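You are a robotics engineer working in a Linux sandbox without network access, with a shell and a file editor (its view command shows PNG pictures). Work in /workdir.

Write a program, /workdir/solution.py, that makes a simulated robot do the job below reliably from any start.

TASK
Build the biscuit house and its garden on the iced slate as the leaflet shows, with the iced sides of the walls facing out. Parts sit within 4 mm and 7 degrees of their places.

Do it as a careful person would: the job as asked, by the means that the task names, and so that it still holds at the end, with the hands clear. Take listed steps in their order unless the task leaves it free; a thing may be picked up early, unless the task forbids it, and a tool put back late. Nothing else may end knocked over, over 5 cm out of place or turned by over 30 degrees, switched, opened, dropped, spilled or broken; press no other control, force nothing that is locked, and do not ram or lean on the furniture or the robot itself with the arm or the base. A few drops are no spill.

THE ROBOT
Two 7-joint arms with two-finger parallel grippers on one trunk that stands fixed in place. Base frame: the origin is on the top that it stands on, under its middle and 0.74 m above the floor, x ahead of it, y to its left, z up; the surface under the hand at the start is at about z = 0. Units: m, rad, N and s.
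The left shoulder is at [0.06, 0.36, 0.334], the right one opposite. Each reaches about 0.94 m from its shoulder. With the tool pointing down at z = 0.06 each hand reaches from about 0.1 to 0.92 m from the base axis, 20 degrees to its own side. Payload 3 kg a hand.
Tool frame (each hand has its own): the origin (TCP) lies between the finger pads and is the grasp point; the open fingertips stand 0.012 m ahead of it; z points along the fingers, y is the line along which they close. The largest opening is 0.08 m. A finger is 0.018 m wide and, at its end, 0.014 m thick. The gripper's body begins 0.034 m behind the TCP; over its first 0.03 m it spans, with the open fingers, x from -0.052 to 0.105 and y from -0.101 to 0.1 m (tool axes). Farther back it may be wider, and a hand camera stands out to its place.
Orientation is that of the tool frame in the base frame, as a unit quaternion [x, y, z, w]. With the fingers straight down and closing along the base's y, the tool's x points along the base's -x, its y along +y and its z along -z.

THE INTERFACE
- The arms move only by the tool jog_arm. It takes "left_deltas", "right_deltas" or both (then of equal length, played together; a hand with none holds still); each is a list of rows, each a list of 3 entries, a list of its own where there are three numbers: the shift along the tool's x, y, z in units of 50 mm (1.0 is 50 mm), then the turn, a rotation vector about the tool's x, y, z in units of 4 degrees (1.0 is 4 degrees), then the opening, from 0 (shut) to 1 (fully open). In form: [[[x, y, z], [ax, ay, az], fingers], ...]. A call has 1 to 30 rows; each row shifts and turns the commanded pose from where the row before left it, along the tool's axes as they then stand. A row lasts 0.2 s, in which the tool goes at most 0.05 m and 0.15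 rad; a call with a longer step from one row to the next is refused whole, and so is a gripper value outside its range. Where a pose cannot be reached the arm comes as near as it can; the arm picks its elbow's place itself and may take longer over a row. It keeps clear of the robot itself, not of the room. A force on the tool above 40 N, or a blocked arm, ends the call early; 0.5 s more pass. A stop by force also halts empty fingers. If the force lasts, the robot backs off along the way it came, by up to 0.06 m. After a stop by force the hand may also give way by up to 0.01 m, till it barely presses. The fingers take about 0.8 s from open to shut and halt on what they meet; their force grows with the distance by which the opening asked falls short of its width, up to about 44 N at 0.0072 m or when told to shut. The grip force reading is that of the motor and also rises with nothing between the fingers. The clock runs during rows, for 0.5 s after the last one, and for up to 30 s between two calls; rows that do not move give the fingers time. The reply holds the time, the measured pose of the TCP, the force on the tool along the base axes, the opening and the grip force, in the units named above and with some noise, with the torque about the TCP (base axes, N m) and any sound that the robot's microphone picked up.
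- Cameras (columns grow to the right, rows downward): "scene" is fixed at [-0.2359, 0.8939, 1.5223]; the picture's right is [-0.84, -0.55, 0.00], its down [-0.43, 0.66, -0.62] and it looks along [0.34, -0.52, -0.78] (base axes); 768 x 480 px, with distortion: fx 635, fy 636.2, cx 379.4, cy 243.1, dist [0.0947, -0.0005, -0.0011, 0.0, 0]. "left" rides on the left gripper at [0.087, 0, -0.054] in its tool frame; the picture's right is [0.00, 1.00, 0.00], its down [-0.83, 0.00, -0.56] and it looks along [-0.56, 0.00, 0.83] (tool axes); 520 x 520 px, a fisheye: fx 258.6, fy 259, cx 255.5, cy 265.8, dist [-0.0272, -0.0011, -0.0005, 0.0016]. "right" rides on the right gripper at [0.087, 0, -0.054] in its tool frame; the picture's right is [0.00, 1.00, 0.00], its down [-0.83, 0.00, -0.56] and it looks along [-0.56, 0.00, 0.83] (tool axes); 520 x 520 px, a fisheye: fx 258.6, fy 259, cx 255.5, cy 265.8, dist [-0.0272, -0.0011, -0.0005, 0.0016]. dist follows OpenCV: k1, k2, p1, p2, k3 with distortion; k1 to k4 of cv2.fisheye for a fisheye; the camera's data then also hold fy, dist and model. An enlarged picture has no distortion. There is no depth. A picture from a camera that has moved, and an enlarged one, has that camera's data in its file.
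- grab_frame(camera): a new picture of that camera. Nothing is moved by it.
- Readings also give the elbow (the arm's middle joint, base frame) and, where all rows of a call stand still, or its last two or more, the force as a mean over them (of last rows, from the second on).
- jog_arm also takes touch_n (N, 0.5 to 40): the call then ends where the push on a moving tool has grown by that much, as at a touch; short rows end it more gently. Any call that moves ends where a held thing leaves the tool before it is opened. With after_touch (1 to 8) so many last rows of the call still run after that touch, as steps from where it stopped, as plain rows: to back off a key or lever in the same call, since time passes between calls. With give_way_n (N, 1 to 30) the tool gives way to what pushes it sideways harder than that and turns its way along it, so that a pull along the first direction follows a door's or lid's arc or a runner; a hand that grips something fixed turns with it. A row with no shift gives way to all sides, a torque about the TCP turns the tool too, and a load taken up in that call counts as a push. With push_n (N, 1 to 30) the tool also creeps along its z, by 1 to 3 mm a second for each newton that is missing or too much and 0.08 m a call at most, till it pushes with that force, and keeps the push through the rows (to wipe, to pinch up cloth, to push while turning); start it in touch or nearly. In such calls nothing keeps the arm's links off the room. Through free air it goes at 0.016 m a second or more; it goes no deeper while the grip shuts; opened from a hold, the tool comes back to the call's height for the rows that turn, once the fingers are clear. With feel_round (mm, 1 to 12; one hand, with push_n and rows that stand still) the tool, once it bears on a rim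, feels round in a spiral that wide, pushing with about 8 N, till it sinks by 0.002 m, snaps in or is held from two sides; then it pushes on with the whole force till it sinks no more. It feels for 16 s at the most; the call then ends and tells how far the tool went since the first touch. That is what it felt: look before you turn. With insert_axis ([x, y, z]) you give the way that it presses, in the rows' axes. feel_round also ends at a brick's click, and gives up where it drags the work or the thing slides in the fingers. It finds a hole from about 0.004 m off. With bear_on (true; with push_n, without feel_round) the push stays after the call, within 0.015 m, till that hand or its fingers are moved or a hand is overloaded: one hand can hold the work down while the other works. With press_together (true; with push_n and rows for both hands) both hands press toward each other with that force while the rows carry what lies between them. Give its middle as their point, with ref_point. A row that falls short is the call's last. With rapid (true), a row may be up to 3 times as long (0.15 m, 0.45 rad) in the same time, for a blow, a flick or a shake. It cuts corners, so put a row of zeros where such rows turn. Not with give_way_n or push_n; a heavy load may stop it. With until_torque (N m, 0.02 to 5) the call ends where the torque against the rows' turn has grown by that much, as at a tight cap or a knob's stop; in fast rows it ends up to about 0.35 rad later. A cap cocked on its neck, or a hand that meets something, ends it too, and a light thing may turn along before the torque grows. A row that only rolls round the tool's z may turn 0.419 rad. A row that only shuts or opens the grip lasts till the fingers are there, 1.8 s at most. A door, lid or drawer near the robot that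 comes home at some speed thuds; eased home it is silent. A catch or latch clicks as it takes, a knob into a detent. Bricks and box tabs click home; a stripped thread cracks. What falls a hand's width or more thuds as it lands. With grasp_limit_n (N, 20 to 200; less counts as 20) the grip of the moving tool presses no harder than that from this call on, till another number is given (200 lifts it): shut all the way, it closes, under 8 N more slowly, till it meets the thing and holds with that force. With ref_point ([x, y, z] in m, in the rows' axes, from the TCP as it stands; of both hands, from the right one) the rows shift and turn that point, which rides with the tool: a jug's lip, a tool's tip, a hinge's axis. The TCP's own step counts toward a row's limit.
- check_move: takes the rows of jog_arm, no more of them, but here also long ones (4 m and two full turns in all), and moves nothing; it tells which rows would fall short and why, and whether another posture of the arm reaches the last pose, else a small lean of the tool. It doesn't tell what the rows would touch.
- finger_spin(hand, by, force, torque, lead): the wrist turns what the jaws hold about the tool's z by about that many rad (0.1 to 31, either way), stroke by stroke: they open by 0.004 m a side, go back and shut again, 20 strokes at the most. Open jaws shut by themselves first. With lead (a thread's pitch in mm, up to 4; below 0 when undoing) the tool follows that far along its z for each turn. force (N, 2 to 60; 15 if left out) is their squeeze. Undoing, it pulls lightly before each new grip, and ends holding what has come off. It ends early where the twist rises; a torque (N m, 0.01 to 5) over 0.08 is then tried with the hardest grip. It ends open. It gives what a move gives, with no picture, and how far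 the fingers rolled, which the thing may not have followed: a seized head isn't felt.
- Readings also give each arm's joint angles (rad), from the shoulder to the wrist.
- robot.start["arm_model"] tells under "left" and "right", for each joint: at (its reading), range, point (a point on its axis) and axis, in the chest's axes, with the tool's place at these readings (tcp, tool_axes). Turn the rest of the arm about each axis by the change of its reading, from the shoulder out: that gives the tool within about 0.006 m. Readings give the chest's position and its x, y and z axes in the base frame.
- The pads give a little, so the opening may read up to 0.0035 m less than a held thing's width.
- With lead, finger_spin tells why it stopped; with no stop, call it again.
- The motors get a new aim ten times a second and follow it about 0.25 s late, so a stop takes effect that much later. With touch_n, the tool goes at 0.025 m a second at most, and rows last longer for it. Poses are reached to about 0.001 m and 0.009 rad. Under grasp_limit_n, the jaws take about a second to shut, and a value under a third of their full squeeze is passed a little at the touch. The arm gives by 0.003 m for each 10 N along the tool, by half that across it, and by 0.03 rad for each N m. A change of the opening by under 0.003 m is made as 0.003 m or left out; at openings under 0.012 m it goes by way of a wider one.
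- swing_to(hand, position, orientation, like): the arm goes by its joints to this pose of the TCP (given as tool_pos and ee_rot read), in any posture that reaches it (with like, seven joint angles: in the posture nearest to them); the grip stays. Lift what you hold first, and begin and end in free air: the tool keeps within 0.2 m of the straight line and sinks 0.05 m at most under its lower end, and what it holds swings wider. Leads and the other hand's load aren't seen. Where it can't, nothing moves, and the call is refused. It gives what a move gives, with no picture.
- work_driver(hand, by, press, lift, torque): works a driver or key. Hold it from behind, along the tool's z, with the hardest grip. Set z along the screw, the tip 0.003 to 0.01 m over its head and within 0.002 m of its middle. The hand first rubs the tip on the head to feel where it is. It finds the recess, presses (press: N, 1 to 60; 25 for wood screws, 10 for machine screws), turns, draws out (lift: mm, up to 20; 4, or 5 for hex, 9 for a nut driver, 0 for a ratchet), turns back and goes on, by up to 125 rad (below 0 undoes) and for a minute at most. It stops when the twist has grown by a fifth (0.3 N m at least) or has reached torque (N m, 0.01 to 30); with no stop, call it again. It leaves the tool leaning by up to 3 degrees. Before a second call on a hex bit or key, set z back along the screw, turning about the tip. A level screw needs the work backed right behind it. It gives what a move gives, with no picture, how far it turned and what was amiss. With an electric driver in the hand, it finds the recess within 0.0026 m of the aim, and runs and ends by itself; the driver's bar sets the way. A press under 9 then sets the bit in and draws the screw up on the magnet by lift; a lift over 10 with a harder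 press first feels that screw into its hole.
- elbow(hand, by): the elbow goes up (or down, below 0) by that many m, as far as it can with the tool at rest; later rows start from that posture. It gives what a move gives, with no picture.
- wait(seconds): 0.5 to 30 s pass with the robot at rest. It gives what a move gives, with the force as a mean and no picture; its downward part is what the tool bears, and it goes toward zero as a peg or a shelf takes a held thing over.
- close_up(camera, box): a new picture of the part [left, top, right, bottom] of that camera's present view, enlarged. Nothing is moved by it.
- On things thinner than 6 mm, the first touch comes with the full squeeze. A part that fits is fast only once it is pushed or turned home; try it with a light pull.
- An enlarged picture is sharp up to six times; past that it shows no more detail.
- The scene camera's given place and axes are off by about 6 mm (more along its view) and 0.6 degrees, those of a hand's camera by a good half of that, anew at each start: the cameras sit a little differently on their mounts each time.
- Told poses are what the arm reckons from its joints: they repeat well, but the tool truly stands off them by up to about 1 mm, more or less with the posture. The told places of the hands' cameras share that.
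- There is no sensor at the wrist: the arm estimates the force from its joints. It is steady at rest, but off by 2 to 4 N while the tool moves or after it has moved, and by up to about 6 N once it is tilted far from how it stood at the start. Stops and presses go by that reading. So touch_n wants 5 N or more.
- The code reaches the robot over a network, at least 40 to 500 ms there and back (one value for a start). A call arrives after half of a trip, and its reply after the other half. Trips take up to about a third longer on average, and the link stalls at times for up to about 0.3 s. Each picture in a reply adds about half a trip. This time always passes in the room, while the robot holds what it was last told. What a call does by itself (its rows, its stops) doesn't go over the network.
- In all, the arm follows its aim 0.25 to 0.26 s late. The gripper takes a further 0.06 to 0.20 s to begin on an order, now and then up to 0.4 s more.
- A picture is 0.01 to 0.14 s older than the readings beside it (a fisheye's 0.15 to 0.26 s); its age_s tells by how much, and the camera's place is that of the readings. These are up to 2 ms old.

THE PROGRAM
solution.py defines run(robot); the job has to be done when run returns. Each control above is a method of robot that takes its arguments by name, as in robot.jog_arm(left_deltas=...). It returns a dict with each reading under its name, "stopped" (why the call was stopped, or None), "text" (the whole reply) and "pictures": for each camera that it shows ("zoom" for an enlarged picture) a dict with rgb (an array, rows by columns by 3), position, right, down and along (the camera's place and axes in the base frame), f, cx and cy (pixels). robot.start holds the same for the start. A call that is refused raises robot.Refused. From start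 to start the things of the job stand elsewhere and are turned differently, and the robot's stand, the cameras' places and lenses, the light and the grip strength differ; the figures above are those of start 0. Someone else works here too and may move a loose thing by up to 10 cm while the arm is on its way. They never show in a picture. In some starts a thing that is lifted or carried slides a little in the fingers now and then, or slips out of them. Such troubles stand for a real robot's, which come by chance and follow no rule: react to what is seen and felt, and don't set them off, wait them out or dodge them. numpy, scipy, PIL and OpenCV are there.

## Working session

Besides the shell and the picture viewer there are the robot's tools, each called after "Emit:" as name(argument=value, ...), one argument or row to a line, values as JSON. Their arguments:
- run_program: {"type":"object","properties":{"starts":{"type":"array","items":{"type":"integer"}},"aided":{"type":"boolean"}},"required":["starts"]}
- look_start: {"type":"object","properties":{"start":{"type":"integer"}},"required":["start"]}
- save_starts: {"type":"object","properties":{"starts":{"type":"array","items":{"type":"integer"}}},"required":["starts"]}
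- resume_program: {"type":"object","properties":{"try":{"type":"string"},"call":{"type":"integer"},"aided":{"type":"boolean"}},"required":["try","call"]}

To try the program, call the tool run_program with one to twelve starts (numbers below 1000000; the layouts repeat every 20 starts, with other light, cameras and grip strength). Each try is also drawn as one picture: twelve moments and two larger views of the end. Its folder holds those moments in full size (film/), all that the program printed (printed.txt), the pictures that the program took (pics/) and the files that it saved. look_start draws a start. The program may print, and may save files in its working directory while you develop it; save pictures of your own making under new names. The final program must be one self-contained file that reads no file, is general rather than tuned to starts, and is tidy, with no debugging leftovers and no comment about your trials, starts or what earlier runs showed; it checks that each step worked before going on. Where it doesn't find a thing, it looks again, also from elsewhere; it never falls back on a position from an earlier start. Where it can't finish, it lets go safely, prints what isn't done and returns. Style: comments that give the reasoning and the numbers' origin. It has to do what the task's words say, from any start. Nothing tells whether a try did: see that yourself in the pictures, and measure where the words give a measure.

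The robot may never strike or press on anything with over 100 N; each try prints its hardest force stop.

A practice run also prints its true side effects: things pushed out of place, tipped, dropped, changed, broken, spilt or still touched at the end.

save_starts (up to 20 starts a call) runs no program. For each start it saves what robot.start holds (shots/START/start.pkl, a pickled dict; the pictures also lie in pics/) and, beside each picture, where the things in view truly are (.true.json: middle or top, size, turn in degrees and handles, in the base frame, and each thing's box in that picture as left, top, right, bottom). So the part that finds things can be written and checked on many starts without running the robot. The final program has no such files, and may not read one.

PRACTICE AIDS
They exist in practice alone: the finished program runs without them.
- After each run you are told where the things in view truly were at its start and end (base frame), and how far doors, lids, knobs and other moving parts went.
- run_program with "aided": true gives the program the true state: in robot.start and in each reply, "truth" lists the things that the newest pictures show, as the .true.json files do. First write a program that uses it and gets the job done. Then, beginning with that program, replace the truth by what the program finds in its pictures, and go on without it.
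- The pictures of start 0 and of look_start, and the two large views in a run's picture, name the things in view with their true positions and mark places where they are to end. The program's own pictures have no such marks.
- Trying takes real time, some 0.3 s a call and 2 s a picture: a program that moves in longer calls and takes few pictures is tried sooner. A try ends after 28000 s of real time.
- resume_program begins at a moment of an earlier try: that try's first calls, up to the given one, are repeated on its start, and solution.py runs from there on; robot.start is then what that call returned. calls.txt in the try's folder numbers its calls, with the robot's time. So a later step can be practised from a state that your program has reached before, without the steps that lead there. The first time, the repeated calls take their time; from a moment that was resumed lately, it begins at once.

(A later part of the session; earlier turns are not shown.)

```bash
cd /workdir && ls -la . src dev && cat src/a_head.py src/b_shapes.py
```

```text
.:
total 56
drwxr-xr-x  8 agent agent  4096 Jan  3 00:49 .
drwxr-xr-x 22 root  root   4096 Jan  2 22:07 ..
drwxr-xr-x  2 agent agent  4096 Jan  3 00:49 dev
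drwxr-xr-x  2 agent agent  4096 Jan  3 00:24 pics
drwxr-xr-x  9 agent agent  4096 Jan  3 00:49 runs
drwxr-xr-x 22 agent agent  4096 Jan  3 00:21 shots
-rw-r--r--  1 agent agent 22750 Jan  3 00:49 solution.py
drwxr-xr-x  2 agent agent  4096 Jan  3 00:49 src
drwxr-xr-x  3 agent agent  4096 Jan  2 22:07 start0

dev:
total 80
drwxr-xr-x 2 agent agent 4096 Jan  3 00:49 .
drwxr-xr-x 8 agent agent 4096 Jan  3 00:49 ..
-rw-r--r-- 1 agent agent 3530 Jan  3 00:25 base.py
-rw-r--r-- 1 agent agent  352 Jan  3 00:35 cal6.npy
-rw-r--r-- 1 agent agent  678 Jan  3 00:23 e1.py
-rw-r--r-- 1 agent agent 1958 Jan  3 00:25 e2.py
-rw-r--r-- 1 agent agent 1371 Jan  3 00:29 e3.py
-rw-r--r-- 1 agent agent 1414 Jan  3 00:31 e4.py
-rw-r--r-- 1 agent agent 3532 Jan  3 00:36 e5.py
-rw-r--r-- 1 agent agent 2132 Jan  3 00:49 e6.py
-rw-r--r-- 1 agent agent 1867 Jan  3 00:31 kin.py
-rw-r--r-- 1 agent agent  963 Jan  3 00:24 mont.py
-rw-r--r-- 1 agent agent  363 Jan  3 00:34 t1.py
-rw-r--r-- 1 agent agent 3022 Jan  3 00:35 t2.py
-rw-r--r-- 1 agent agent  886 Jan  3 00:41 t3.py
-rw-r--r-- 1 agent agent  825 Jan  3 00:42 t4.py
-rw-r--r-- 1 agent agent  615 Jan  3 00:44 t5.py
-rw-r--r-- 1 agent agent 2372 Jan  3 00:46 t6.py
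-rw-r--r-- 1 agent agent 4633 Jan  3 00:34 vis.py

src:
total 36
drwxr-xr-x 2 agent agent  4096 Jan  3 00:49 .
drwxr-xr-x 8 agent agent  4096 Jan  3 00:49 ..
-rw-r--r-- 1 agent agent  1834 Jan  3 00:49 a_head.py
-rw-r--r-- 1 agent agent 13299 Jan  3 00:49 b_shapes.py
-rw-r--r-- 1 agent agent  5485 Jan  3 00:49 c_kin.py
"""Builds the biscuit house and its garden on the iced slate, in the leaflet's order.

The hand cameras are first calibrated on the slate. Every part is then found by its colour,
measured by fitting its outline, taken with a grasp that suits both its rack and its place,
measured again in the fingers together with the slate, and lowered under a force guard.
Lengths are in m, angles in rad, poses are 4x4 matrices in the base frame.
"""
import itertools
import math
from math import pi, radians

import cv2
import numpy as np
from numpy.linalg import inv, norm
from scipy.optimize import least_squares
from scipy.spatial.transform import Rotation

HANDS = ("left", "right")
OTHER = {"left": "right", "right": "left"}
X, Y, Z = np.eye(3)


class Trouble(Exception):
    """A step did not work; the caller looks again and retries, or gives the part up."""


def note(*words):
    pass


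# ---------------------------------------------------------------- poses

def shift(x=0.0, y=0.0, z=0.0):
    T = np.eye(4)
    T[:3, 3] = x, y, z
    return T


def turn(rotvec):
    T = np.eye(4)
    T[:3, :3] = Rotation.from_rotvec(rotvec).as_matrix()
    return T


def planar(x, y, z, yaw=0.0):
    return shift(x, y, z) @ turn(yaw * Z)


def apply(T, points):
    return np.asarray(points, float) @ T[:3, :3].T + T[:3, 3]


def rotvec_of(T):
    return Rotation.from_matrix(T[:3, :3]).as_rotvec()


def yaw_of(T):
    return math.atan2(T[1, 0], T[0, 0])


def unit(v):
    return v / (norm(v, axis=-1, keepdims=True) + 1e-12)


def tool_down(heading, lean=0.0):
    """Fingers down, the camera looking along `heading`; a lean above 0 lifts the camera."""
    return turn(heading * Z) @ turn((pi + lean) * Y)


def apart(A, B):
    """Distance and angle between two poses."""
    return norm(A[:3, 3] - B[:3, 3]), norm(rotvec_of(inv(A) @ B))


# ---------------------------------------------------------------- solids, for clearance and sight

class Solids:
    """Boxes and upright cylinders: a pose, half sizes and a flag for round ones each."""

    def __init__(self, poses=(), halves=(), rounds=()):
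        self.poses = np.reshape(poses, (-1, 4, 4))
        self.halves = np.reshape(halves, (-1, 3))
        self.rounds = np.array(rounds, bool)

    def __add__(self, other):
        return Solids(np.r_[self.poses, other.poses], np.r_[self.halves, other.halves],
                      np.r_[self.rounds, other.rounds])

    def at(self, T):
        return Solids(T @ self.poses, self.halves, self.rounds)

    def near(self, point, reach):
        keep = self.distances(np.reshape(point, (1, 3)))[:, 0] < reach
        return Solids(self.poses[keep], self.halves[keep], self.rounds[keep])

    def _local(self, points):
        return (points - self.poses[:, None, :3, 3]) @ self.poses[:, :3, :3]

    def distances(self, points):
        """Signed distance of every point (columns) from every solid (rows)."""
        local = np.abs(self._local(points))
        local[self.rounds, :, 0] = np.hypot(local[self.rounds, :, 0], local[self.rounds, :, 1])
        local[self.rounds, :, 1] = 0
        over = local - self.halves[:, None]
        x, y, z = over[..., 0], over[..., 1], over[..., 2]
        out = np.sqrt(np.maximum(x, 0) ** 2 + np.maximum(y, 0) ** 2 + np.maximum(z, 0) ** 2)
        return out + np.minimum(np.maximum(np.maximum(x, y), z), 0)

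    def distance(self, points):
        flat = np.reshape(points, (-1, 3))
        return self.distances(flat).min(0, initial=1.0).reshape(np.shape(points)[:-1])

    def hide(self, eye, points, grow=0.001):
        """Which points are hidden from the eye (slab test; the last 2 mm of a ray don't count)."""
        start = self._local(eye[None])
        step = self._local(points - 0.002 * unit(points - eye)) - start + 1e-12
        half = self.halves[:, None] + grow
        a, b = (-half - start) / step, (half - start) / step
        enter, leave = np.minimum(a, b).max(2), np.maximum(a, b).min(2)
        return ((enter < leave) & (enter < 1) & (leave > 0)).any(0)

    def skin(self, spacing):
        """Points all over the solids' faces."""
        out = []
        for T, half, is_round in zip(self.poses, self.halves, self.rounds):
            axes = [np.linspace(-1, 1, int(2 * h / spacing) + 2) for h in half]
            grid = np.stack(np.meshgrid(*axes), -1).reshape(-1, 3)
            grid = grid[np.abs(grid).max(1) > 0.999]
            if is_round:
                grid[:, :2] /= np.maximum(norm(grid[:, :2], axis=1, keepdims=True), 1)
            out.append(apply(T, grid * half))
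        return np.concatenate(out)


def box(x, y, z, is_round=False):
    """A box from its ranges; a single number r stands for -r to r."""
    spans = np.array([(-s, s) if np.isscalar(s) else sorted(s) for s in (x, y, z)], float)
    return Solids([shift(*spans.mean(1))], [np.diff(spans)[:, 0] / 2], [is_round])


def post(radius, z):
    return box(radius, radius, z, True)


def union(solids):
    return sum(solids, Solids())


# The hand in its tool frame, measured on one hand with the other's camera. It lies within the
# robot's data (body from 0.034 behind the TCP, x -0.052 to 0.105, y +-0.101).
HAND_BODY = union([
    box(0.024, 0.101, (-0.034, -0.055)), box(0.031, 0.102, (-0.055, -0.100)),   # palm
    box((-0.053, -0.024), 0.019, (-0.042, -0.084)),                             # box on its back
    box((0.074, 0.110), 0.016, (-0.046, -0.084)),                               # camera
    box((0.030, 0.075), 0.010, (-0.066, -0.100)),                               # camera stalk
    box(0.046, 0.095, (-0.100, -0.150))])                                       # flange
PAD_MIDDLE, PAD_END = 0.0035, 0.012     # the pads run from -0.005 to 0.012 along the tool
MAX_GAP = 0.08


def fingers(gap):
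    """Both fingers: a pad 16 mm thick, then a shank that slants outwards."""
    steps = [(0.009, 0.0, 0.016, (-0.005, PAD_END)), (0.010, 0.008, 0.022, (-0.014, -0.005)),
             (0.011, 0.011, 0.027, (-0.034, -0.014))]
    return union(box(x, (side * (gap / 2 + a), side * (gap / 2 + b)), z)
                 for side in (1, -1) for x, a, b, z in steps)


BODY_SKIN = HAND_BODY.skin(0.009)
COARSE_BODY_SKIN = HAND_BODY.skin(0.035)


# ---------------------------------------------------------------- the parts

class Mesh:
    """Lofts (stacks of anticlockwise rings) with points along their edges, to predict outlines."""

    def __init__(self, lofts, spacing=0.002):
        self.faces = []
        for rings in map(np.array, lofts):
            self.faces += [rings[0][::-1], rings[-1]]
            for low, high in zip(rings, rings[1:]):
                self.faces += [np.array([low[i - 1], low[i], high[i], high[i - 1]])
                               for i in range(len(low))]
        edges = {}
        for face in self.faces:
            normal = unit(np.cross(face, np.roll(face, -1, 0)).sum(0))
            for a, b in zip(face, np.roll(face, -1, 0)):
                edges.setdefault(tuple(sorted([tuple(a), tuple(b)])), []).append(normal)
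        rows = []
        for (a, b), normals in edges.items():
            a, b = np.array(a), np.array(b)
            n = max(1, round(norm(b - a) / spacing))
            rows += [[a + (b - a) * (i + 0.5) / n, unit(b - a), *normals] for i in range(n)]
        self.points, self.tangents, self.normals_a, self.normals_b = np.swapaxes(rows, 0, 1)


def lathe(profile, section=(1.0,) * 24):
    """Rings for (radius, height) pairs; `section` scales the radius round the circle."""
    angles = np.arange(len(section)) * 2 * pi / len(section)
    ring = np.c_[np.cos(angles) * section, np.sin(angles) * section, 0 * angles]
    return [r * ring + z * Z for r, z in profile]


def slab(right_half, thickness):
    """An upright biscuit from the right half of its outline (x, z)."""
    outline = list(right_half) + [(-x, z) for x, z in reversed(right_half) if x > 0]
    return [[(x, y, z) for x, z in outline] for y in (thickness / 2, -thickness / 2)]


class Kind:
    """What is known of one sort of part. Its frame has the origin under its middle and z up;
    the icing of a wall or gable is on its -y side.

    grips: (heading, point between the pads, width there). turns: the angles about its z that
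    leave it looking the same. leans: the tool's leans about the closing line that are tried.
    """

    def __init__(self, name, colour, lofts, solids, grips, turns, leans, play=0.014):
        self.name, self.colour, self.mesh, self.solids = name, colour, Mesh(lofts), solids
        self.grips, self.turns, self.leans, self.play = grips, turns, np.radians(leans), play
        self.skin = solids.skin(0.012)
        self.middle = (self.mesh.points.max(0) + self.mesh.points.min(0)) / 2
        self.radius = norm(self.mesh.points - self.middle, axis=1).max()
        self.is_round = len(turns) > 6


def around(n):
    return np.arange(n) * 2 * pi / n


def grips(headings, height, width, x=0.0):
    return [(h, np.array([x, 0.0, height]), width) for h in headings]


# All sizes below were read off close-ups from several sides, to about 0.3 mm.
ROOF_PITCH = radians(35)
GABLE_OUTLINE = [(0.050, 0), (0.050, 0.036), (0.065, 0.0445), (0.0695, 0.051), (0.0655, 0.0545),
                 (0.0605, 0.048), (0.003, 0.088)]
GABLE_SOLIDS = union([box(0.050, 0.0035, (0, 0.055)), box(0.0695, 0.0035, (0.040, 0.0545))] + [
    box((0, side * 0.069), 0.0035, (-0.030, 0)).at(shift(z=0.089) @ turn(side * ROOF_PITCH * Y))
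    for side in (1, -1)])
FENCE_OUTLINE = [(0.025, 0)] + [(0.025 - 0.00625 * i, 0.032 if i % 2 else 0.027) for i in range(5)]
STAR_SECTION = (1.0, 0.925, 0.832, 0.795, 0.832, 0.925) * 6     # every 10 degrees, a point on +x
STAR_THICKNESS, STAR_BORE = 0.011, 0.0048
TIP_SECTION = (1.0, 0.88) * 8
ALONG_X = turn(pi / 2 * Y)
WIDE_LEANS = (0, 10, 20, 30, 40, -10, -20, -30)


def gable(name):
    return Kind(name, "biscuit", [slab(GABLE_OUTLINE, 0.007)], GABLE_SOLIDS,
                grips(around(2), 0.078, 0.007), [0.0], (0, 15, -15))


def star(name, radius):
    # It is taken across two valleys, where flat pads centre it.
    return Kind(name, "green", [lathe([(radius, 0), (radius, STAR_THICKNESS)], STAR_SECTION)],
                post(0.92 * radius, (0, STAR_THICKNESS)),
                grips(around(6), 0.010, 1.73 * radius), around(6), WIDE_LEANS)


DOOR_GABLE, WINDOW_GABLE = gable("door gable"), gable("round window gable")
WALL = Kind("wall", "biscuit", [slab([(0.046, 0), (0.046, 0.052)], 0.007)],
            box(0.046, 0.0035, (0, 0.052)), grips(around(2), 0.046, 0.007), [0.0], (0, 10, 20))
ROOF = Kind("roof", "chocolate",
            [[[(0.035, -0.066, z), (0.035, 0.066, z), (-0.035, 0.066, z), (-0.035, -0.066, z)]
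              for z in (0, 0.006)]],
            box(0.035, 0.066, (0, 0.006)) + post(0.009, (0.006, 0.026)),
            grips(around(8), 0.017, 0.018), around(2), (0,))
ROLL = Kind("wafer roll", "wafer",
            [[apply(shift(z=0.007) @ ALONG_X, r) for r in lathe([(0.007, -0.06), (0.007, 0.06)])]],
            post(0.007, (-0.06, 0.06)).at(shift(z=0.007) @ ALONG_X),
            [g for x in (0, -0.02, 0.02) for g in grips(around(2), 0.0105, 0.014, x)],
            around(2), WIDE_LEANS)
STICK = Kind("chocolate stick", "chocolate", [lathe([(0.004, 0), (0.004, 0.071), (0.003, 0.072)])],
             post(0.004, (0, 0.072)), grips(around(12), 0.058, 0.008), around(12), (0,))
STARS = [star("large star", 0.0285), star("medium star", 0.0235), star("small star", 0.0185),
         star("tiny star", 0.0135)]
TIP = Kind("meringue tip", "meringue",
           [lathe([(0.0103, 0), (0.0103, 0.016)], TIP_SECTION), lathe([(0.0095, 0.0161), (0.001, 0.033)])],
           post(0.010, (0, 0.020)) + post(0.006, (0.020, 0.033)),
           grips(around(16), 0.0105, 0.020), around(16), WIDE_LEANS)
SNOWMAN = Kind("snowman", "sugar",
               [lathe([(0.0135, 0), (0.0135, 0.018), (0.011, 0.023), (0.010, 0.026), (0.010, 0.0365),
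                       (0.0078, 0.040), (0.007, 0.0401), (0.006, 0.048)])],
               post(0.0135, (0, 0.024)) + post(0.010, (0.024, 0.040)) + post(0.007, (0.040, 0.048)),
               grips(around(12), 0.035, 0.020), around(12), WIDE_LEANS)
# A fence is taken by its ends: across its faces the palm would reach over the roof.
FENCE = Kind("fence", "wafer", [slab(FENCE_OUTLINE, 0.006)], box(0.025, 0.003, (0, 0.032)),
             grips((pi / 2, -pi / 2), 0.021, 0.050), around(2), WIDE_LEANS, play=0.010)

# The slate's frame: origin under its middle, x along its long side, the fences on its -y side.
SLATE_HALF, SLATE_TOP = (0.130, 0.100), 0.012
ICING_HALF, ICING_TOP = (0.125, 0.095), 0.015
HOUSE, FLOOR_HALF, RAIL_TOP = (-0.042, 0.026), (0.0425, 0.046), 0.025
SOCKET, SOCKET_TOP, SOCKET_BORE = (0.090, 0.030), 0.028, 0.00435
RING, RING_TOP = (0.085, -0.062), 0.021
FENCE_SLOTS, FENCE_RAIL_TOP = [(-0.088, -0.080), (0.004, -0.080)], 0.023
SLATE_SOLIDS = union([box(*SLATE_HALF, (0, ICING_TOP)),
                      box(0.056, 0.059, (ICING_TOP, RAIL_TOP)).at(shift(*HOUSE)),
                      post(0.011, (ICING_TOP, SOCKET_TOP)).at(shift(*SOCKET)),
                      post(0.019, (ICING_TOP, RING_TOP)).at(shift(*RING))]
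                     + [box(0.031, 0.009, (ICING_TOP, FENCE_RAIL_TOP)).at(shift(*s)) for s in FENCE_SLOTS])
BOARD_HALF, BOARD_TOP = (0.140, 0.130), 0.010


class Place:
    """Where a part belongs on the slate. Its foot is lined up `entry` above that pose, and it is
    let go `drop` above it."""

    def __init__(self, kind, pose, entry, drop=0.0):
        self.kind, self.pose, self.entry, self.drop = kind, pose, entry, drop
        self.part = None


def leaflet():
    """The places in the order of the leaflet's steps 2 to 10 (step 1 is the slate itself)."""
    house = shift(*HOUSE, ICING_TOP)
    # The gables' grooves run from 46 to 54 mm off the middle and are chamfered on the outside only.
    steps = [[Place(WINDOW_GABLE, house @ planar(0, 0.0503, 0, pi), 0.010),
              Place(DOOR_GABLE, house @ planar(0, -0.0503, 0), 0.010)],
             # A wall first has to pass between the gables, whose edges are 60 mm high there.
             [Place(WALL, house @ planar(side * 0.0465, 0, 0, side * pi / 2), 0.061) for side in (1, -1)],
             # A roof's lower edge rests in the corner of the gables' hooks.
             [Place(ROOF, house @ shift(side * 0.0605, 0, 0.048) @ turn(side * ROOF_PITCH * Y)
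                    @ shift(-side * 0.035), 0.008) for side in (1, -1)],
             # The roll lies in the notch between the roofs; the fingertips must stay above them.
             [Place(ROLL, house @ planar(0, 0, 0.0888, pi / 2), 0.008, 0.0045)],
             [Place(STICK, shift(*SOCKET, ICING_TOP), SOCKET_TOP - ICING_TOP)]]
    stick_top = ICING_TOP + 0.072
    for i, kind in enumerate(STARS + [TIP]):
        height = SOCKET_TOP + i * STAR_THICKNESS
        steps.append([Place(kind, shift(*SOCKET, height), stick_top - height)])
    steps.append([Place(SNOWMAN, shift(*RING, ICING_TOP), RING_TOP - ICING_TOP)]
                 + [Place(FENCE, shift(*s, ICING_TOP), FENCE_RAIL_TOP - ICING_TOP) for s in FENCE_SLOTS])
    return steps
```

```bash
cd /workdir && cat src/c_kin.py dev/vis.py dev/base.py dev/t2.py
```

```text
# ---------------------------------------------------------------- the arms' kinematics

# Link vectors with all joints at zero, from robot.start["arm_model"]; the left arm counts its
# joints 1, 3, 5 and 7 the other way round.
UPPER_ARM, FOREARM, WRIST = np.array([[0.0825, 0, 0.316], [-0.0825, 0, 0.384], [-0.088, 0, 0.207]])
SENSE = {"left": np.array([-1, 1, -1, 1, -1, 1, -1.0]), "right": np.ones(7)}
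# Spheres round the links: (frame, x, y, z, radius). Frames: 0 base, 1 shoulder, 2 upper arm,
# 3 elbow, 4 forearm (from the wrist), 5 wrist.
LINK_SPHERES = np.array([
    (0, 0, 0, -0.28, 0.085), (0, -0.07, 0, -0.28, 0.08), (0, 0, 0, -0.18, 0.065), (0, 0, 0, -0.09, 0.072),
    (1, 0, 0.07, 0, 0.06), (1, 0, -0.07, 0, 0.06),
    (2, 0, 0, 0.09, 0.07), (2, 0, 0, 0.17, 0.063), (2, 0.02, 0, 0.25, 0.065),
    (3, 0, 0.055, 0, 0.058), (3, 0, -0.055, 0, 0.058),
    (4, 0, 0, -0.29, 0.062), (4, 0, 0, -0.21, 0.062), (4, 0, 0.035, -0.11, 0.06), (4, 0, -0.035, -0.11, 0.06),
    (4, 0, 0.07, 0, 0.055), (4, 0, -0.07, 0, 0.055),
    (5, 0, 0, 0, 0.056), (5, -0.088, 0, -0.02, 0.052), (5, -0.088, 0, 0.05, 0.048)])
RADII = LINK_SPHERES[:, 4]
TRUNK_LINKS, FOREARM_LINKS, WRIST_LINKS, MOVING_LINKS = slice(0, 9), slice(11, 13), slice(15, 20), slice(6, 20)
# The robot's camera mast between the arms: its clamp, its pole and its head.
MAST = union([box((-0.06, 0.08), 0.05, (0, 0.11)), post(0.03, (0, 0.9)).at(shift(-0.015)),
              box(0.12, 0.12, (0.82, 1.1))])


def spin(axis, angles):
    return Rotation.from_rotvec(np.reshape(angles, (-1, 1)) * axis).as_matrix()


class Kinematics:
    def __init__(self, hand, start):
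        model = start["arm_model"][hand]
        self.sense = SENSE[hand]
        self.low, self.high = np.transpose(model["range"])
        self.shoulder = np.add(model["point"][0], start["chest position"])

    def forward(self, joints):
        """Tool poses and the centres of the link spheres, for one posture in each row."""
        q = (np.atleast_2d(joints) * self.sense).T
        R1 = spin(Z, q[0])
        R3 = R1 @ spin(Y, q[1]) @ spin(Z, q[2])
        R4 = R3 @ spin(Y, q[3])
        R5 = R4 @ spin(Z, q[4])
        R6 = R5 @ spin(Y, q[5])
        elbow = self.shoulder + R3 @ UPPER_ARM
        wrist = elbow + R4 @ FOREARM
        tools = np.tile(np.eye(4), (len(R1), 1, 1))
        tools[:, :3, :3], tools[:, :3, 3] = R6 @ spin(Z, q[6]), wrist + R6 @ WRIST
        frames = [(spin(Z, 0 * q[0]), self.shoulder), (R1, self.shoulder), (R3, self.shoulder),
                  (R3, elbow), (R5, wrist), (R6, wrist)]
        spheres = [frames[int(s[0])][0] @ s[1:4] + frames[int(s[0])][1] for s in LINK_SPHERES]
        return tools, np.stack(spheres, 1)

    def postures(self, T, steps=140):
        """All postures that reach T. With joint 7 sampled, the other six follow in closed form:
        the wrist's distance gives joint 4, its direction in the hand 5 and 6, the rest 1 to 3."""
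        q7 = np.linspace(self.low[6], self.high[6], steps) * self.sense[6]
        R6 = T[:3, :3] @ spin(Z, -q7)
        wrist = T[:3, 3] - R6 @ WRIST - self.shoulder
        cosine = ((wrist ** 2).sum(1) - UPPER_ARM @ UPPER_ARM - FOREARM @ FOREARM) \
            / (2 * norm(UPPER_ARM) * norm(FOREARM))
        q4 = np.arccos(np.clip(cosine, -1, 1)) + math.atan2(UPPER_ARM[0], UPPER_ARM[2]) \
            - math.atan2(FOREARM[0], FOREARM[2])
        in_forearm = -(UPPER_ARM @ spin(Y, q4) + FOREARM)
        in_hand = -np.einsum("ni,nij->nj", wrist, R6)
        sine = -in_hand[:, 1] / in_forearm[:, 0]
        solvable = (np.abs(cosine) < 1) & (np.abs(sine) < 1)
        first = np.arcsin(np.clip(sine, -1, 1))
        found = []
        for q5 in (first, np.copysign(pi, first) - first):
            q6 = np.arctan2(in_forearm[:, 0] * np.cos(q5), in_forearm[:, 2]) \
                - np.arctan2(in_hand[:, 0], in_hand[:, 2])
            q6 = (q6 + pi / 2) % (2 * pi) - pi / 2
            R3 = R6 @ spin(Y, -q6) @ spin(Z, -q5) @ spin(Y, -q4)
            for s in (1, -1):
                found.append(np.stack([np.arctan2(s * R3[:, 1, 2], s * R3[:, 0, 2]),
                                       s * np.arccos(np.clip(R3[:, 2, 2], -1, 1)),
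                                       np.arctan2(s * R3[:, 2, 1], -s * R3[:, 2, 0]),
                                       q4, q5, q6, q7], 1)[solvable])
        found = np.concatenate(found) * self.sense
        return found[self.slack(found) > 0]

    def slack(self, joints):
        """How far each posture is from the nearest joint stop."""
        return np.minimum(joints - self.low, self.high - joints).min(-1)

    def self_clearance(self, tools, spheres):
        """How far hand and wrist stay from the same arm's column, upper arm and forearm."""
        skin = COARSE_BODY_SKIN @ np.swapaxes(tools[:, :3, :3], 1, 2) + tools[:, None, :3, 3]
        return np.min([gap_between(skin, 0.0, spheres[:, TRUNK_LINKS], RADII[TRUNK_LINKS]),
                       gap_between(skin, 0.0, spheres[:, FOREARM_LINKS], RADII[FOREARM_LINKS]),
                       gap_between(spheres[:, WRIST_LINKS], RADII[WRIST_LINKS, None],
                                   spheres[:, TRUNK_LINKS], RADII[TRUNK_LINKS])], 0)


def gap_between(a, radii_a, b, radii_b):
    """The least gap between two sets of spheres, for each posture."""
    square = (a ** 2).sum(-1)[..., None] + (b ** 2).sum(-1)[..., None, :] - 2 * a @ np.swapaxes(b, -1, -2)
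    return (np.sqrt(np.maximum(square, 0)) - radii_a - radii_b).min((-1, -2))

import numpy as np, cv2, math, pickle, json, glob
from scipy.spatial.transform import Rotation as Rot
from scipy.optimize import least_squares
np.set_printoptions(precision=4,suppress=True,linewidth=160)
class View:
    def __init__(s,pic,cal=None):
        s.pic=pic;s.rgb=pic['rgb'];s.f=pic['f'];s.fy=pic.get('fy',s.f);s.c=np.array([pic['cx'],pic['cy']])
        s.model=pic.get('model');s.k=pic.get('dist')
        A=np.array([pic['right'],pic['down'],pic['along']],float).T;u,_,v=np.linalg.svd(A)
        s.R0=u@v;s.p0=np.array(pic['position'],float);s.setcal(np.zeros(6) if cal is None else cal)
    def setcal(s,c):
        s.p=s.p0+s.R0@c[:3];s.R=s.R0@Rot.from_rotvec(c[3:]).as_matrix()
    def proj(s,P):
        d=(np.asarray(P)-s.p)@s.R;x,y,z=d[...,0],d[...,1],d[...,2]
        if s.model=='fisheye':
            r=np.hypot(x,y)+1e-12;t=np.arctan2(r,z);k=s.k;t2=t*t
            a=t*(1+t2*(k[0]+t2*(k[1]+t2*(k[2]+t2*k[3]))))/r;u,v=a*x,a*y
        else:
            z=np.maximum(z,1e-4);u,v=x/z,y/z
            if s.model=='radial':
                k1,k2,p1,p2,k3=s.k;r2=u*u+v*v;a=1+k1*r2+k2*r2*r2+k3*r2**3
                u,v=u*a+2*p1*u*v+p2*(r2+2*u*u),v*a+p1*(r2+2*v*v)+2*p2*u*v
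        return np.stack([s.f*u,s.fy*v],-1)+s.c
    def ray(s,uv):
        m=(np.asarray(uv,float)-s.c)/[s.f,s.fy]
        if s.model=='fisheye':
            td=np.linalg.norm(m,axis=-1,keepdims=True)+1e-12;t=td.copy();k=s.k
            for _ in range(8):t2=t*t;t=td/(1+t2*(k[0]+t2*(k[1]+t2*(k[2]+t2*k[3]))))
            d=np.concatenate([m/td*np.sin(t),np.cos(t)],-1)
        else:
            if s.model=='radial':
                m0=m.copy()
                for _ in range(8):r2=(m*m).sum(-1,keepdims=True);m=m0/(1+s.k[0]*r2+s.k[1]*r2*r2)
            d=np.concatenate([m,np.ones_like(m[...,:1])],-1);d/=np.linalg.norm(d,axis=-1,keepdims=True)
        return d@s.R.T
    def hit(s,uv,P,n=(0,0,1)):
        d=s.ray(uv);n=np.asarray(n,float);return s.p+d*(((np.asarray(P)-s.p)@n)/(d@n))[...,None]
    def rect(s,O,U,V,ur,vr,res):
        """picture of plane O+uU+vV ; columns u up, rows v down"""
        u=np.arange(ur[0],ur[1]+res/2,res);v=np.arange(vr[1],vr[0]-res/2,-res)
        P=np.asarray(O)+u[None,:,None]*np.asarray(U)+v[:,None,None]*np.asarray(V)
        m=s.proj(P).astype(np.float32)
        return cv2.remap(s.rgb,m[...,0],m[...,1],cv2.INTER_CUBIC)
def load(f,cal=None):
    if f.endswith('.pkl'):return View(pickle.load(open(f,'rb')),cal)
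    p=json.load(open(f.replace('.png','.json')));p['rgb']=cv2.imread(f)[...,::-1].copy();return View(p,cal)
def grid(im,ur,vr,res,step,lab=2):
    im=im.copy()
    for k in range(int(math.ceil(ur[0]/step)),int(ur[1]/step)+1):
        x=int(round((k*step-ur[0])/res));im[::3,min(x,im.shape[1]-1)]=(0,255,255)
        if k%lab==0:cv2.putText(im,'%g'%round(k*step*1000,1),(x+1,10),0,.35,(255,255,0),1)
    for k in range(int(math.ceil(vr[0]/step)),int(vr[1]/step)+1):
        y=int(round((vr[1]-k*step)/res));im[min(y,im.shape[0]-1),::3]=(0,255,255)
        if k%lab==0:cv2.putText(im,'%g'%round(k*step*1000,1),(1,y-1),0,.35,(255,255,0),1)
    return im
def save(ims,cols=None,f='/workdir/pics/m.png'):
    cols=cols or len(ims);h=max(i.shape[0] for i in ims);w=max(i.shape[1] for i in ims)
    m=np.zeros((h*((len(ims)+cols-1)//cols),w*cols,3),np.uint8)
    for k,i in enumerate(ims):m[k//cols*h:k//cols*h+i.shape[0],k%cols*w:k%cols*w+i.shape[1]]=i
    cv2.imwrite(f,m[...,::-1])
def sample(img,pts):
    sh=pts.shape[:-1];p=pts.reshape(len(pts),-1,2).astype(np.float32)
    return cv2.remap(img,p[...,0],p[...,1],cv2.INTER_LINEAR,borderMode=cv2.BORDER_REPLICATE).reshape(sh+img.shape[2:])
def edge_search(v,P,T,N,rng,pol=1,chan=None):
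    """P points,T tangents,N in-plane direction toward 'outside'; pol=+1: brighter inside"""
    uv=v.proj(P);t=v.proj(P+1e-4*T)-uv;t/=np.linalg.norm(t,axis=1,keepdims=True)+1e-12
    n=np.stack([t[:,1],-t[:,0]],1);n*=np.sign(((v.proj(P+1e-4*N)-uv)*n).sum(1))[:,None]
    s=np.arange(-rng-2,rng+2.01,.5)
    pts=uv[:,None,None]+s[None,:,None,None]*n[:,None,None]+np.arange(-2,3)[None,None,:,None]*t[:,None,None]
    img=v.rgb.astype(np.float32)@np.float32(chan if chan is not None else[.33,.34,.33])
    pr=sample(img,pts).mean(2);g=(pr[:,:-2]-pr[:,2:]);g=np.abs(g) if pol is None else g*np.reshape(pol,(-1,1));s=s[1:-1]
    g=cv2.GaussianBlur(g.astype(np.float32),(5,1),1.)
    i=g[:,1:-1].argmax(1)+1;r=np.arange(len(i));a,b,c=g[r,i-1],g[r,i],g[r,i+1]
    off=s[i]+.5*np.clip(.5*(a-c)/np.minimum(a-2*b+c,-1e-6),-1,1)
    h,w=v.rgb.shape[:2];ok=(uv>rng+3).all(1)&(uv[:,0]<w-rng-4)&(uv[:,1]<h-rng-4)&(b>1.5)&(b>=a)&(b>=c)
    return uv+off[:,None]*n,n,ok,b
import numpy as np, cv2, math, os, pickle
from scipy.spatial.transform import Rotation as Rot

def down(yaw):
    """tool pointing down; yaw = base heading of the way the camera looks (tool -x)"""
    c,s=math.cos(yaw),math.sin(yaw)
    return np.array([[-c,-s,0],[-s,c,0],[0,0,-1.]])

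class Bot:
    def __init__(s,robot):
        s.r=robot; s.last=robot.start
        s.p={h:np.array(robot.start[h+'_tool_pos'],float) for h in('left','right')}
        s.R={h:Rot.from_quat(robot.start[h+'_ee_rot']).as_matrix() for h in('left','right')}
        s.g={'left':1.,'right':1.}
    def rows(s,h,p,R,g=None,step=0.045,rstep=0.14):
        p0,R0=s.p[h],s.R[h]
        if g is None: g=s.g[h]
        rv=Rot.from_matrix(R0.T@R).as_rotvec()
        n=max(1,int(math.ceil(max(np.linalg.norm(p-p0)/step,np.linalg.norm(rv)/rstep))))
        out=[];Rc=R0.copy()
        for i in range(n):
            out.append([list(map(float,Rc.T@(p-p0)/n/0.05)),list(map(float,rv/n/math.radians(4))),float(g)])
            Rc=Rc@Rot.from_rotvec(rv/n).as_matrix()
        return out
    def move(s,h,p,R=None,g=None,**kw):
        p=np.array(p,float)
        if R is None:R=s.R[h]
        rows=s.rows(h,p,R,g,kw.pop('step',0.045))
        for i in range(0,len(rows),30):
            r=s.r.jog_arm(**{h+'_deltas':rows[i:i+30]},**kw)
        s.p[h]=p;s.R[h]=R
        if g is not None:s.g[h]=g
        s.last=r
        e=np.array(r[h+'_tool_pos'])-p
        print('move',h,p.round(4),'err',(e*1000).round(1),'rot',np.degrees(Rot.from_matrix(Rot.from_quat(r[h+'_ee_rot']).as_matrix()@R.T).as_rotvec()).round(2),r['stopped'],r['clock'],list(r.get('pictures',{})))
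        return r

def project(pic,P):
    P=np.asarray(P,float)
    d=P-np.asarray(pic['position'])
    x,y,z=d@np.asarray(pic['right']),d@np.asarray(pic['down']),d@np.asarray(pic['along'])
    f=pic['f'];fy=pic.get('fy',f)
    if pic.get('model')=='fisheye':
        r=np.hypot(x,y)+1e-12;t=np.arctan2(r,z);k=pic['dist']
        td=t*(1+k[0]*t**2+k[1]*t**4+k[2]*t**6+k[3]*t**8)
        u,v=td*x/r,td*y/r
    else:
        u,v=x/z,y/z
        if pic.get('model')=='radial':
            k1,k2,p1,p2,k3=pic['dist'];r2=u*u+v*v;a=1+k1*r2+k2*r2*r2+k3*r2**3
            u,v=u*a+2*p1*u*v+p2*(r2+2*u*u),v*a+p1*(r2+2*v*v)+2*p2*u*v
    return np.stack([f*u+pic['cx'],fy*v+pic['cy']],-1)

def aim(target,dist,yaw,pitch):
    """tool pose that puts the camera at dist from target, looking along heading yaw, pitched down by pitch (deg)"""
    tilt=math.radians(pitch)-math.atan2(.83,.56)
    R=Rot.from_rotvec([0,0,yaw]).as_matrix()@Rot.from_rotvec([0,tilt,0]).as_matrix()@down(0)
    along=R@np.array([-.56,0,.83]);along/=np.linalg.norm(along)
    c=np.array(target)-along*dist
    return c-R@np.array([.087,0,-.054]),R

def campic(b,h):
    p=dict(b.r.start['pictures'][h]);s=b.r.start
    R0=Rot.from_quat(s[h+'_ee_rot']).as_matrix();R1=Rot.from_quat(b.last[h+'_ee_rot']).as_matrix()
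    T=R1@R0.T
    p['position']=np.array(b.last[h+'_tool_pos'])+T@(p['position']-np.array(s[h+'_tool_pos']))
    for k in('right','down','along'):p[k]=T@p[k]
    return p

def zoom(b,h,P,rad,name=None):
    p=campic(b,h);c=project(p,P);d=np.linalg.norm(np.array(P)-p['position'])
    w=max(rad/d*p['f'],20)
    box=[int(max(0,c[0]-w)),int(max(0,c[1]-w)),int(min(520,c[0]+w)),int(min(520,c[1]+w))]
    r=b.r.close_up(camera=h,box=box)
    z=r['pictures']['zoom']
    print('zoom',name,box,r['text'],z['f'])
    if name:
        cv2.imwrite(name+'.png',z['rgb'][...,::-1]);pickle.dump(z,open(name+'.pkl','wb'))
    return z
import sys;sys.path.insert(0,'/workdir/dev')
from vis import *
fs=sorted(glob.glob('/workdir/runs/006_start0/s*.pkl'));vs=[load(f) for f in fs]
G=dict(zt=.010,z0=0.,x=.339,y=-.046,yaw=math.radians(-84.5),ax=.126,ay=.096,zi=.011,zs=.010,px=-.044,py=.027,pax=.043,pay=.047,zp=.018,sx=.09,sy=.028,sr=.0045,sz=.028,rx=.085,ry=-.065,rr=.0145,rz=.016)
K=list(G)
def pose(g):
    return Rot.from_rotvec([0,0,g['yaw']]).as_matrix(),np.array([g['x'],g['y'],0])
def model(g,cam):
    E=[]
    def rect(cx,cy,ax,ay,zfar,znear,n,tag,pol=1):
        for d,(a,b) in(((1,0),(ax,ay)),((-1,0),(ax,ay)),((0,1),(ay,ax)),((0,-1),(ay,ax))):
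            N=np.array([*d,0.]);T=np.array([-d[1],d[0],0.]);c=np.array([cx,cy,0])+N*a
            z=znear if (cam-c)@N>0 else zfar
            s=np.linspace(-.9,.9,n)[:,None]*b
            E.append((c+s*T+[0,0,z],np.tile(T,(n,1)),np.tile(N,(n,1)),np.full(n,pol),np.full(n,tag)))
    rect(0,0,g['ax'],g['ay'],g['zi'],g['zs'],40,0)
    rect(0,0,.13,.1,g['zt'],g['z0'],40,-1,-1)
    rect(g['px'],g['py'],g['pax'],g['pay'],g['zp'],g['zp'],20,1)
    for k,tag in(('s',2),('r',3)):
        a=np.linspace(0,2*np.pi,24,endpoint=False);N=np.stack([np.cos(a),np.sin(a),0*a],1);T=np.stack([-np.sin(a),np.cos(a),0*a],1)
        E.append(([g[k+'x'],g[k+'y'],g[k+'z']]+g[k+'r']*N,T,N,np.full(24,-1),np.full(24,tag)))
    return [np.concatenate(x) for x in zip(*E)]
x=np.r_[np.zeros(6),[G[k] for k in K]]
for it,rng in enumerate([12,6,5,4,3,3,2,2]):
    g=dict(zip(K,x[6:]));R,t=pose(g);obs=[]
    for v,f in zip(vs,fs):
        if it<2 and 'all' not in f:continue
        v.setcal(x[:6]);cam=(v.p-t)@R;P,T,N,pol,tag=model(g,cam)
        uv,n,ok,st=edge_search(v,P@R.T+t,T@R.T,N@R.T,rng,pol)
        if it<2:ok&=tag<2
        obs.append((v,cam,uv,n,ok,tag))
    def res(x):
        g=dict(zip(K,x[6:]));R,t=pose(g);o=[]
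        for v,cam,uv,n,ok,tag in obs:
            v.setcal(x[:6]);o.append(((v.proj(model(g,cam)[0]@R.T+t)-uv)*n).sum(1)[ok]*.27/v.f*1000)
        return np.concatenate(o+[(x-x0)*20])
    x0=x.copy();s=least_squares(res,x,loss='cauchy',f_scale=.3 if it>1 else 1,x_scale=1e-3);x=s.x
    print(it,np.median(np.abs(s.fun)),x[:3]*1000,np.degrees(x[3:6]))
print({k:float(round(v*1000,2)) for k,v in zip(K,x[6:])},np.degrees(x[10]))
np.save('/workdir/dev/cal6.npy',x)
g=dict(zip(K,x[6:]));R,t=pose(g)
for (v,cam,uv,n,ok,tag),f in zip(obs,fs):
    v.setcal(x[:6]);P=model(g,cam)[0]
    def r2(d):
        Rr=Rot.from_rotvec([0,0,d[3]]).as_matrix()@R
        return ((v.proj(P@Rr.T+t+d[:3])-uv)*n).sum(1)[ok]*.27/v.f*1000
    if 'all' in f:
        s=least_squares(r2,np.zeros(4),loss='cauchy',f_scale=.2,x_scale=1e-3);print(f[-12:],s.x[:3]*1000,np.degrees(s.x[3]).round(3),np.median(np.abs(s.fun)).round(3))

ims=[]
for n,z,ur,vr in(('s1_house',.0185,(-.11,.02),(-.04,.09)),('s1_tree',.028,(.05,.13),(-.09,.04)),('s1_fence',.017,(-.13,.04),(-.1,-.06))):
    v=load(f'/workdir/runs/006_start0/{n}.pkl',x[:6])
    ims.append(grid(v.rect(t+[0,0,z],R[:,0],R[:,1],ur,vr,.00025),ur,vr,.00025,.01,2))
save(ims)
```

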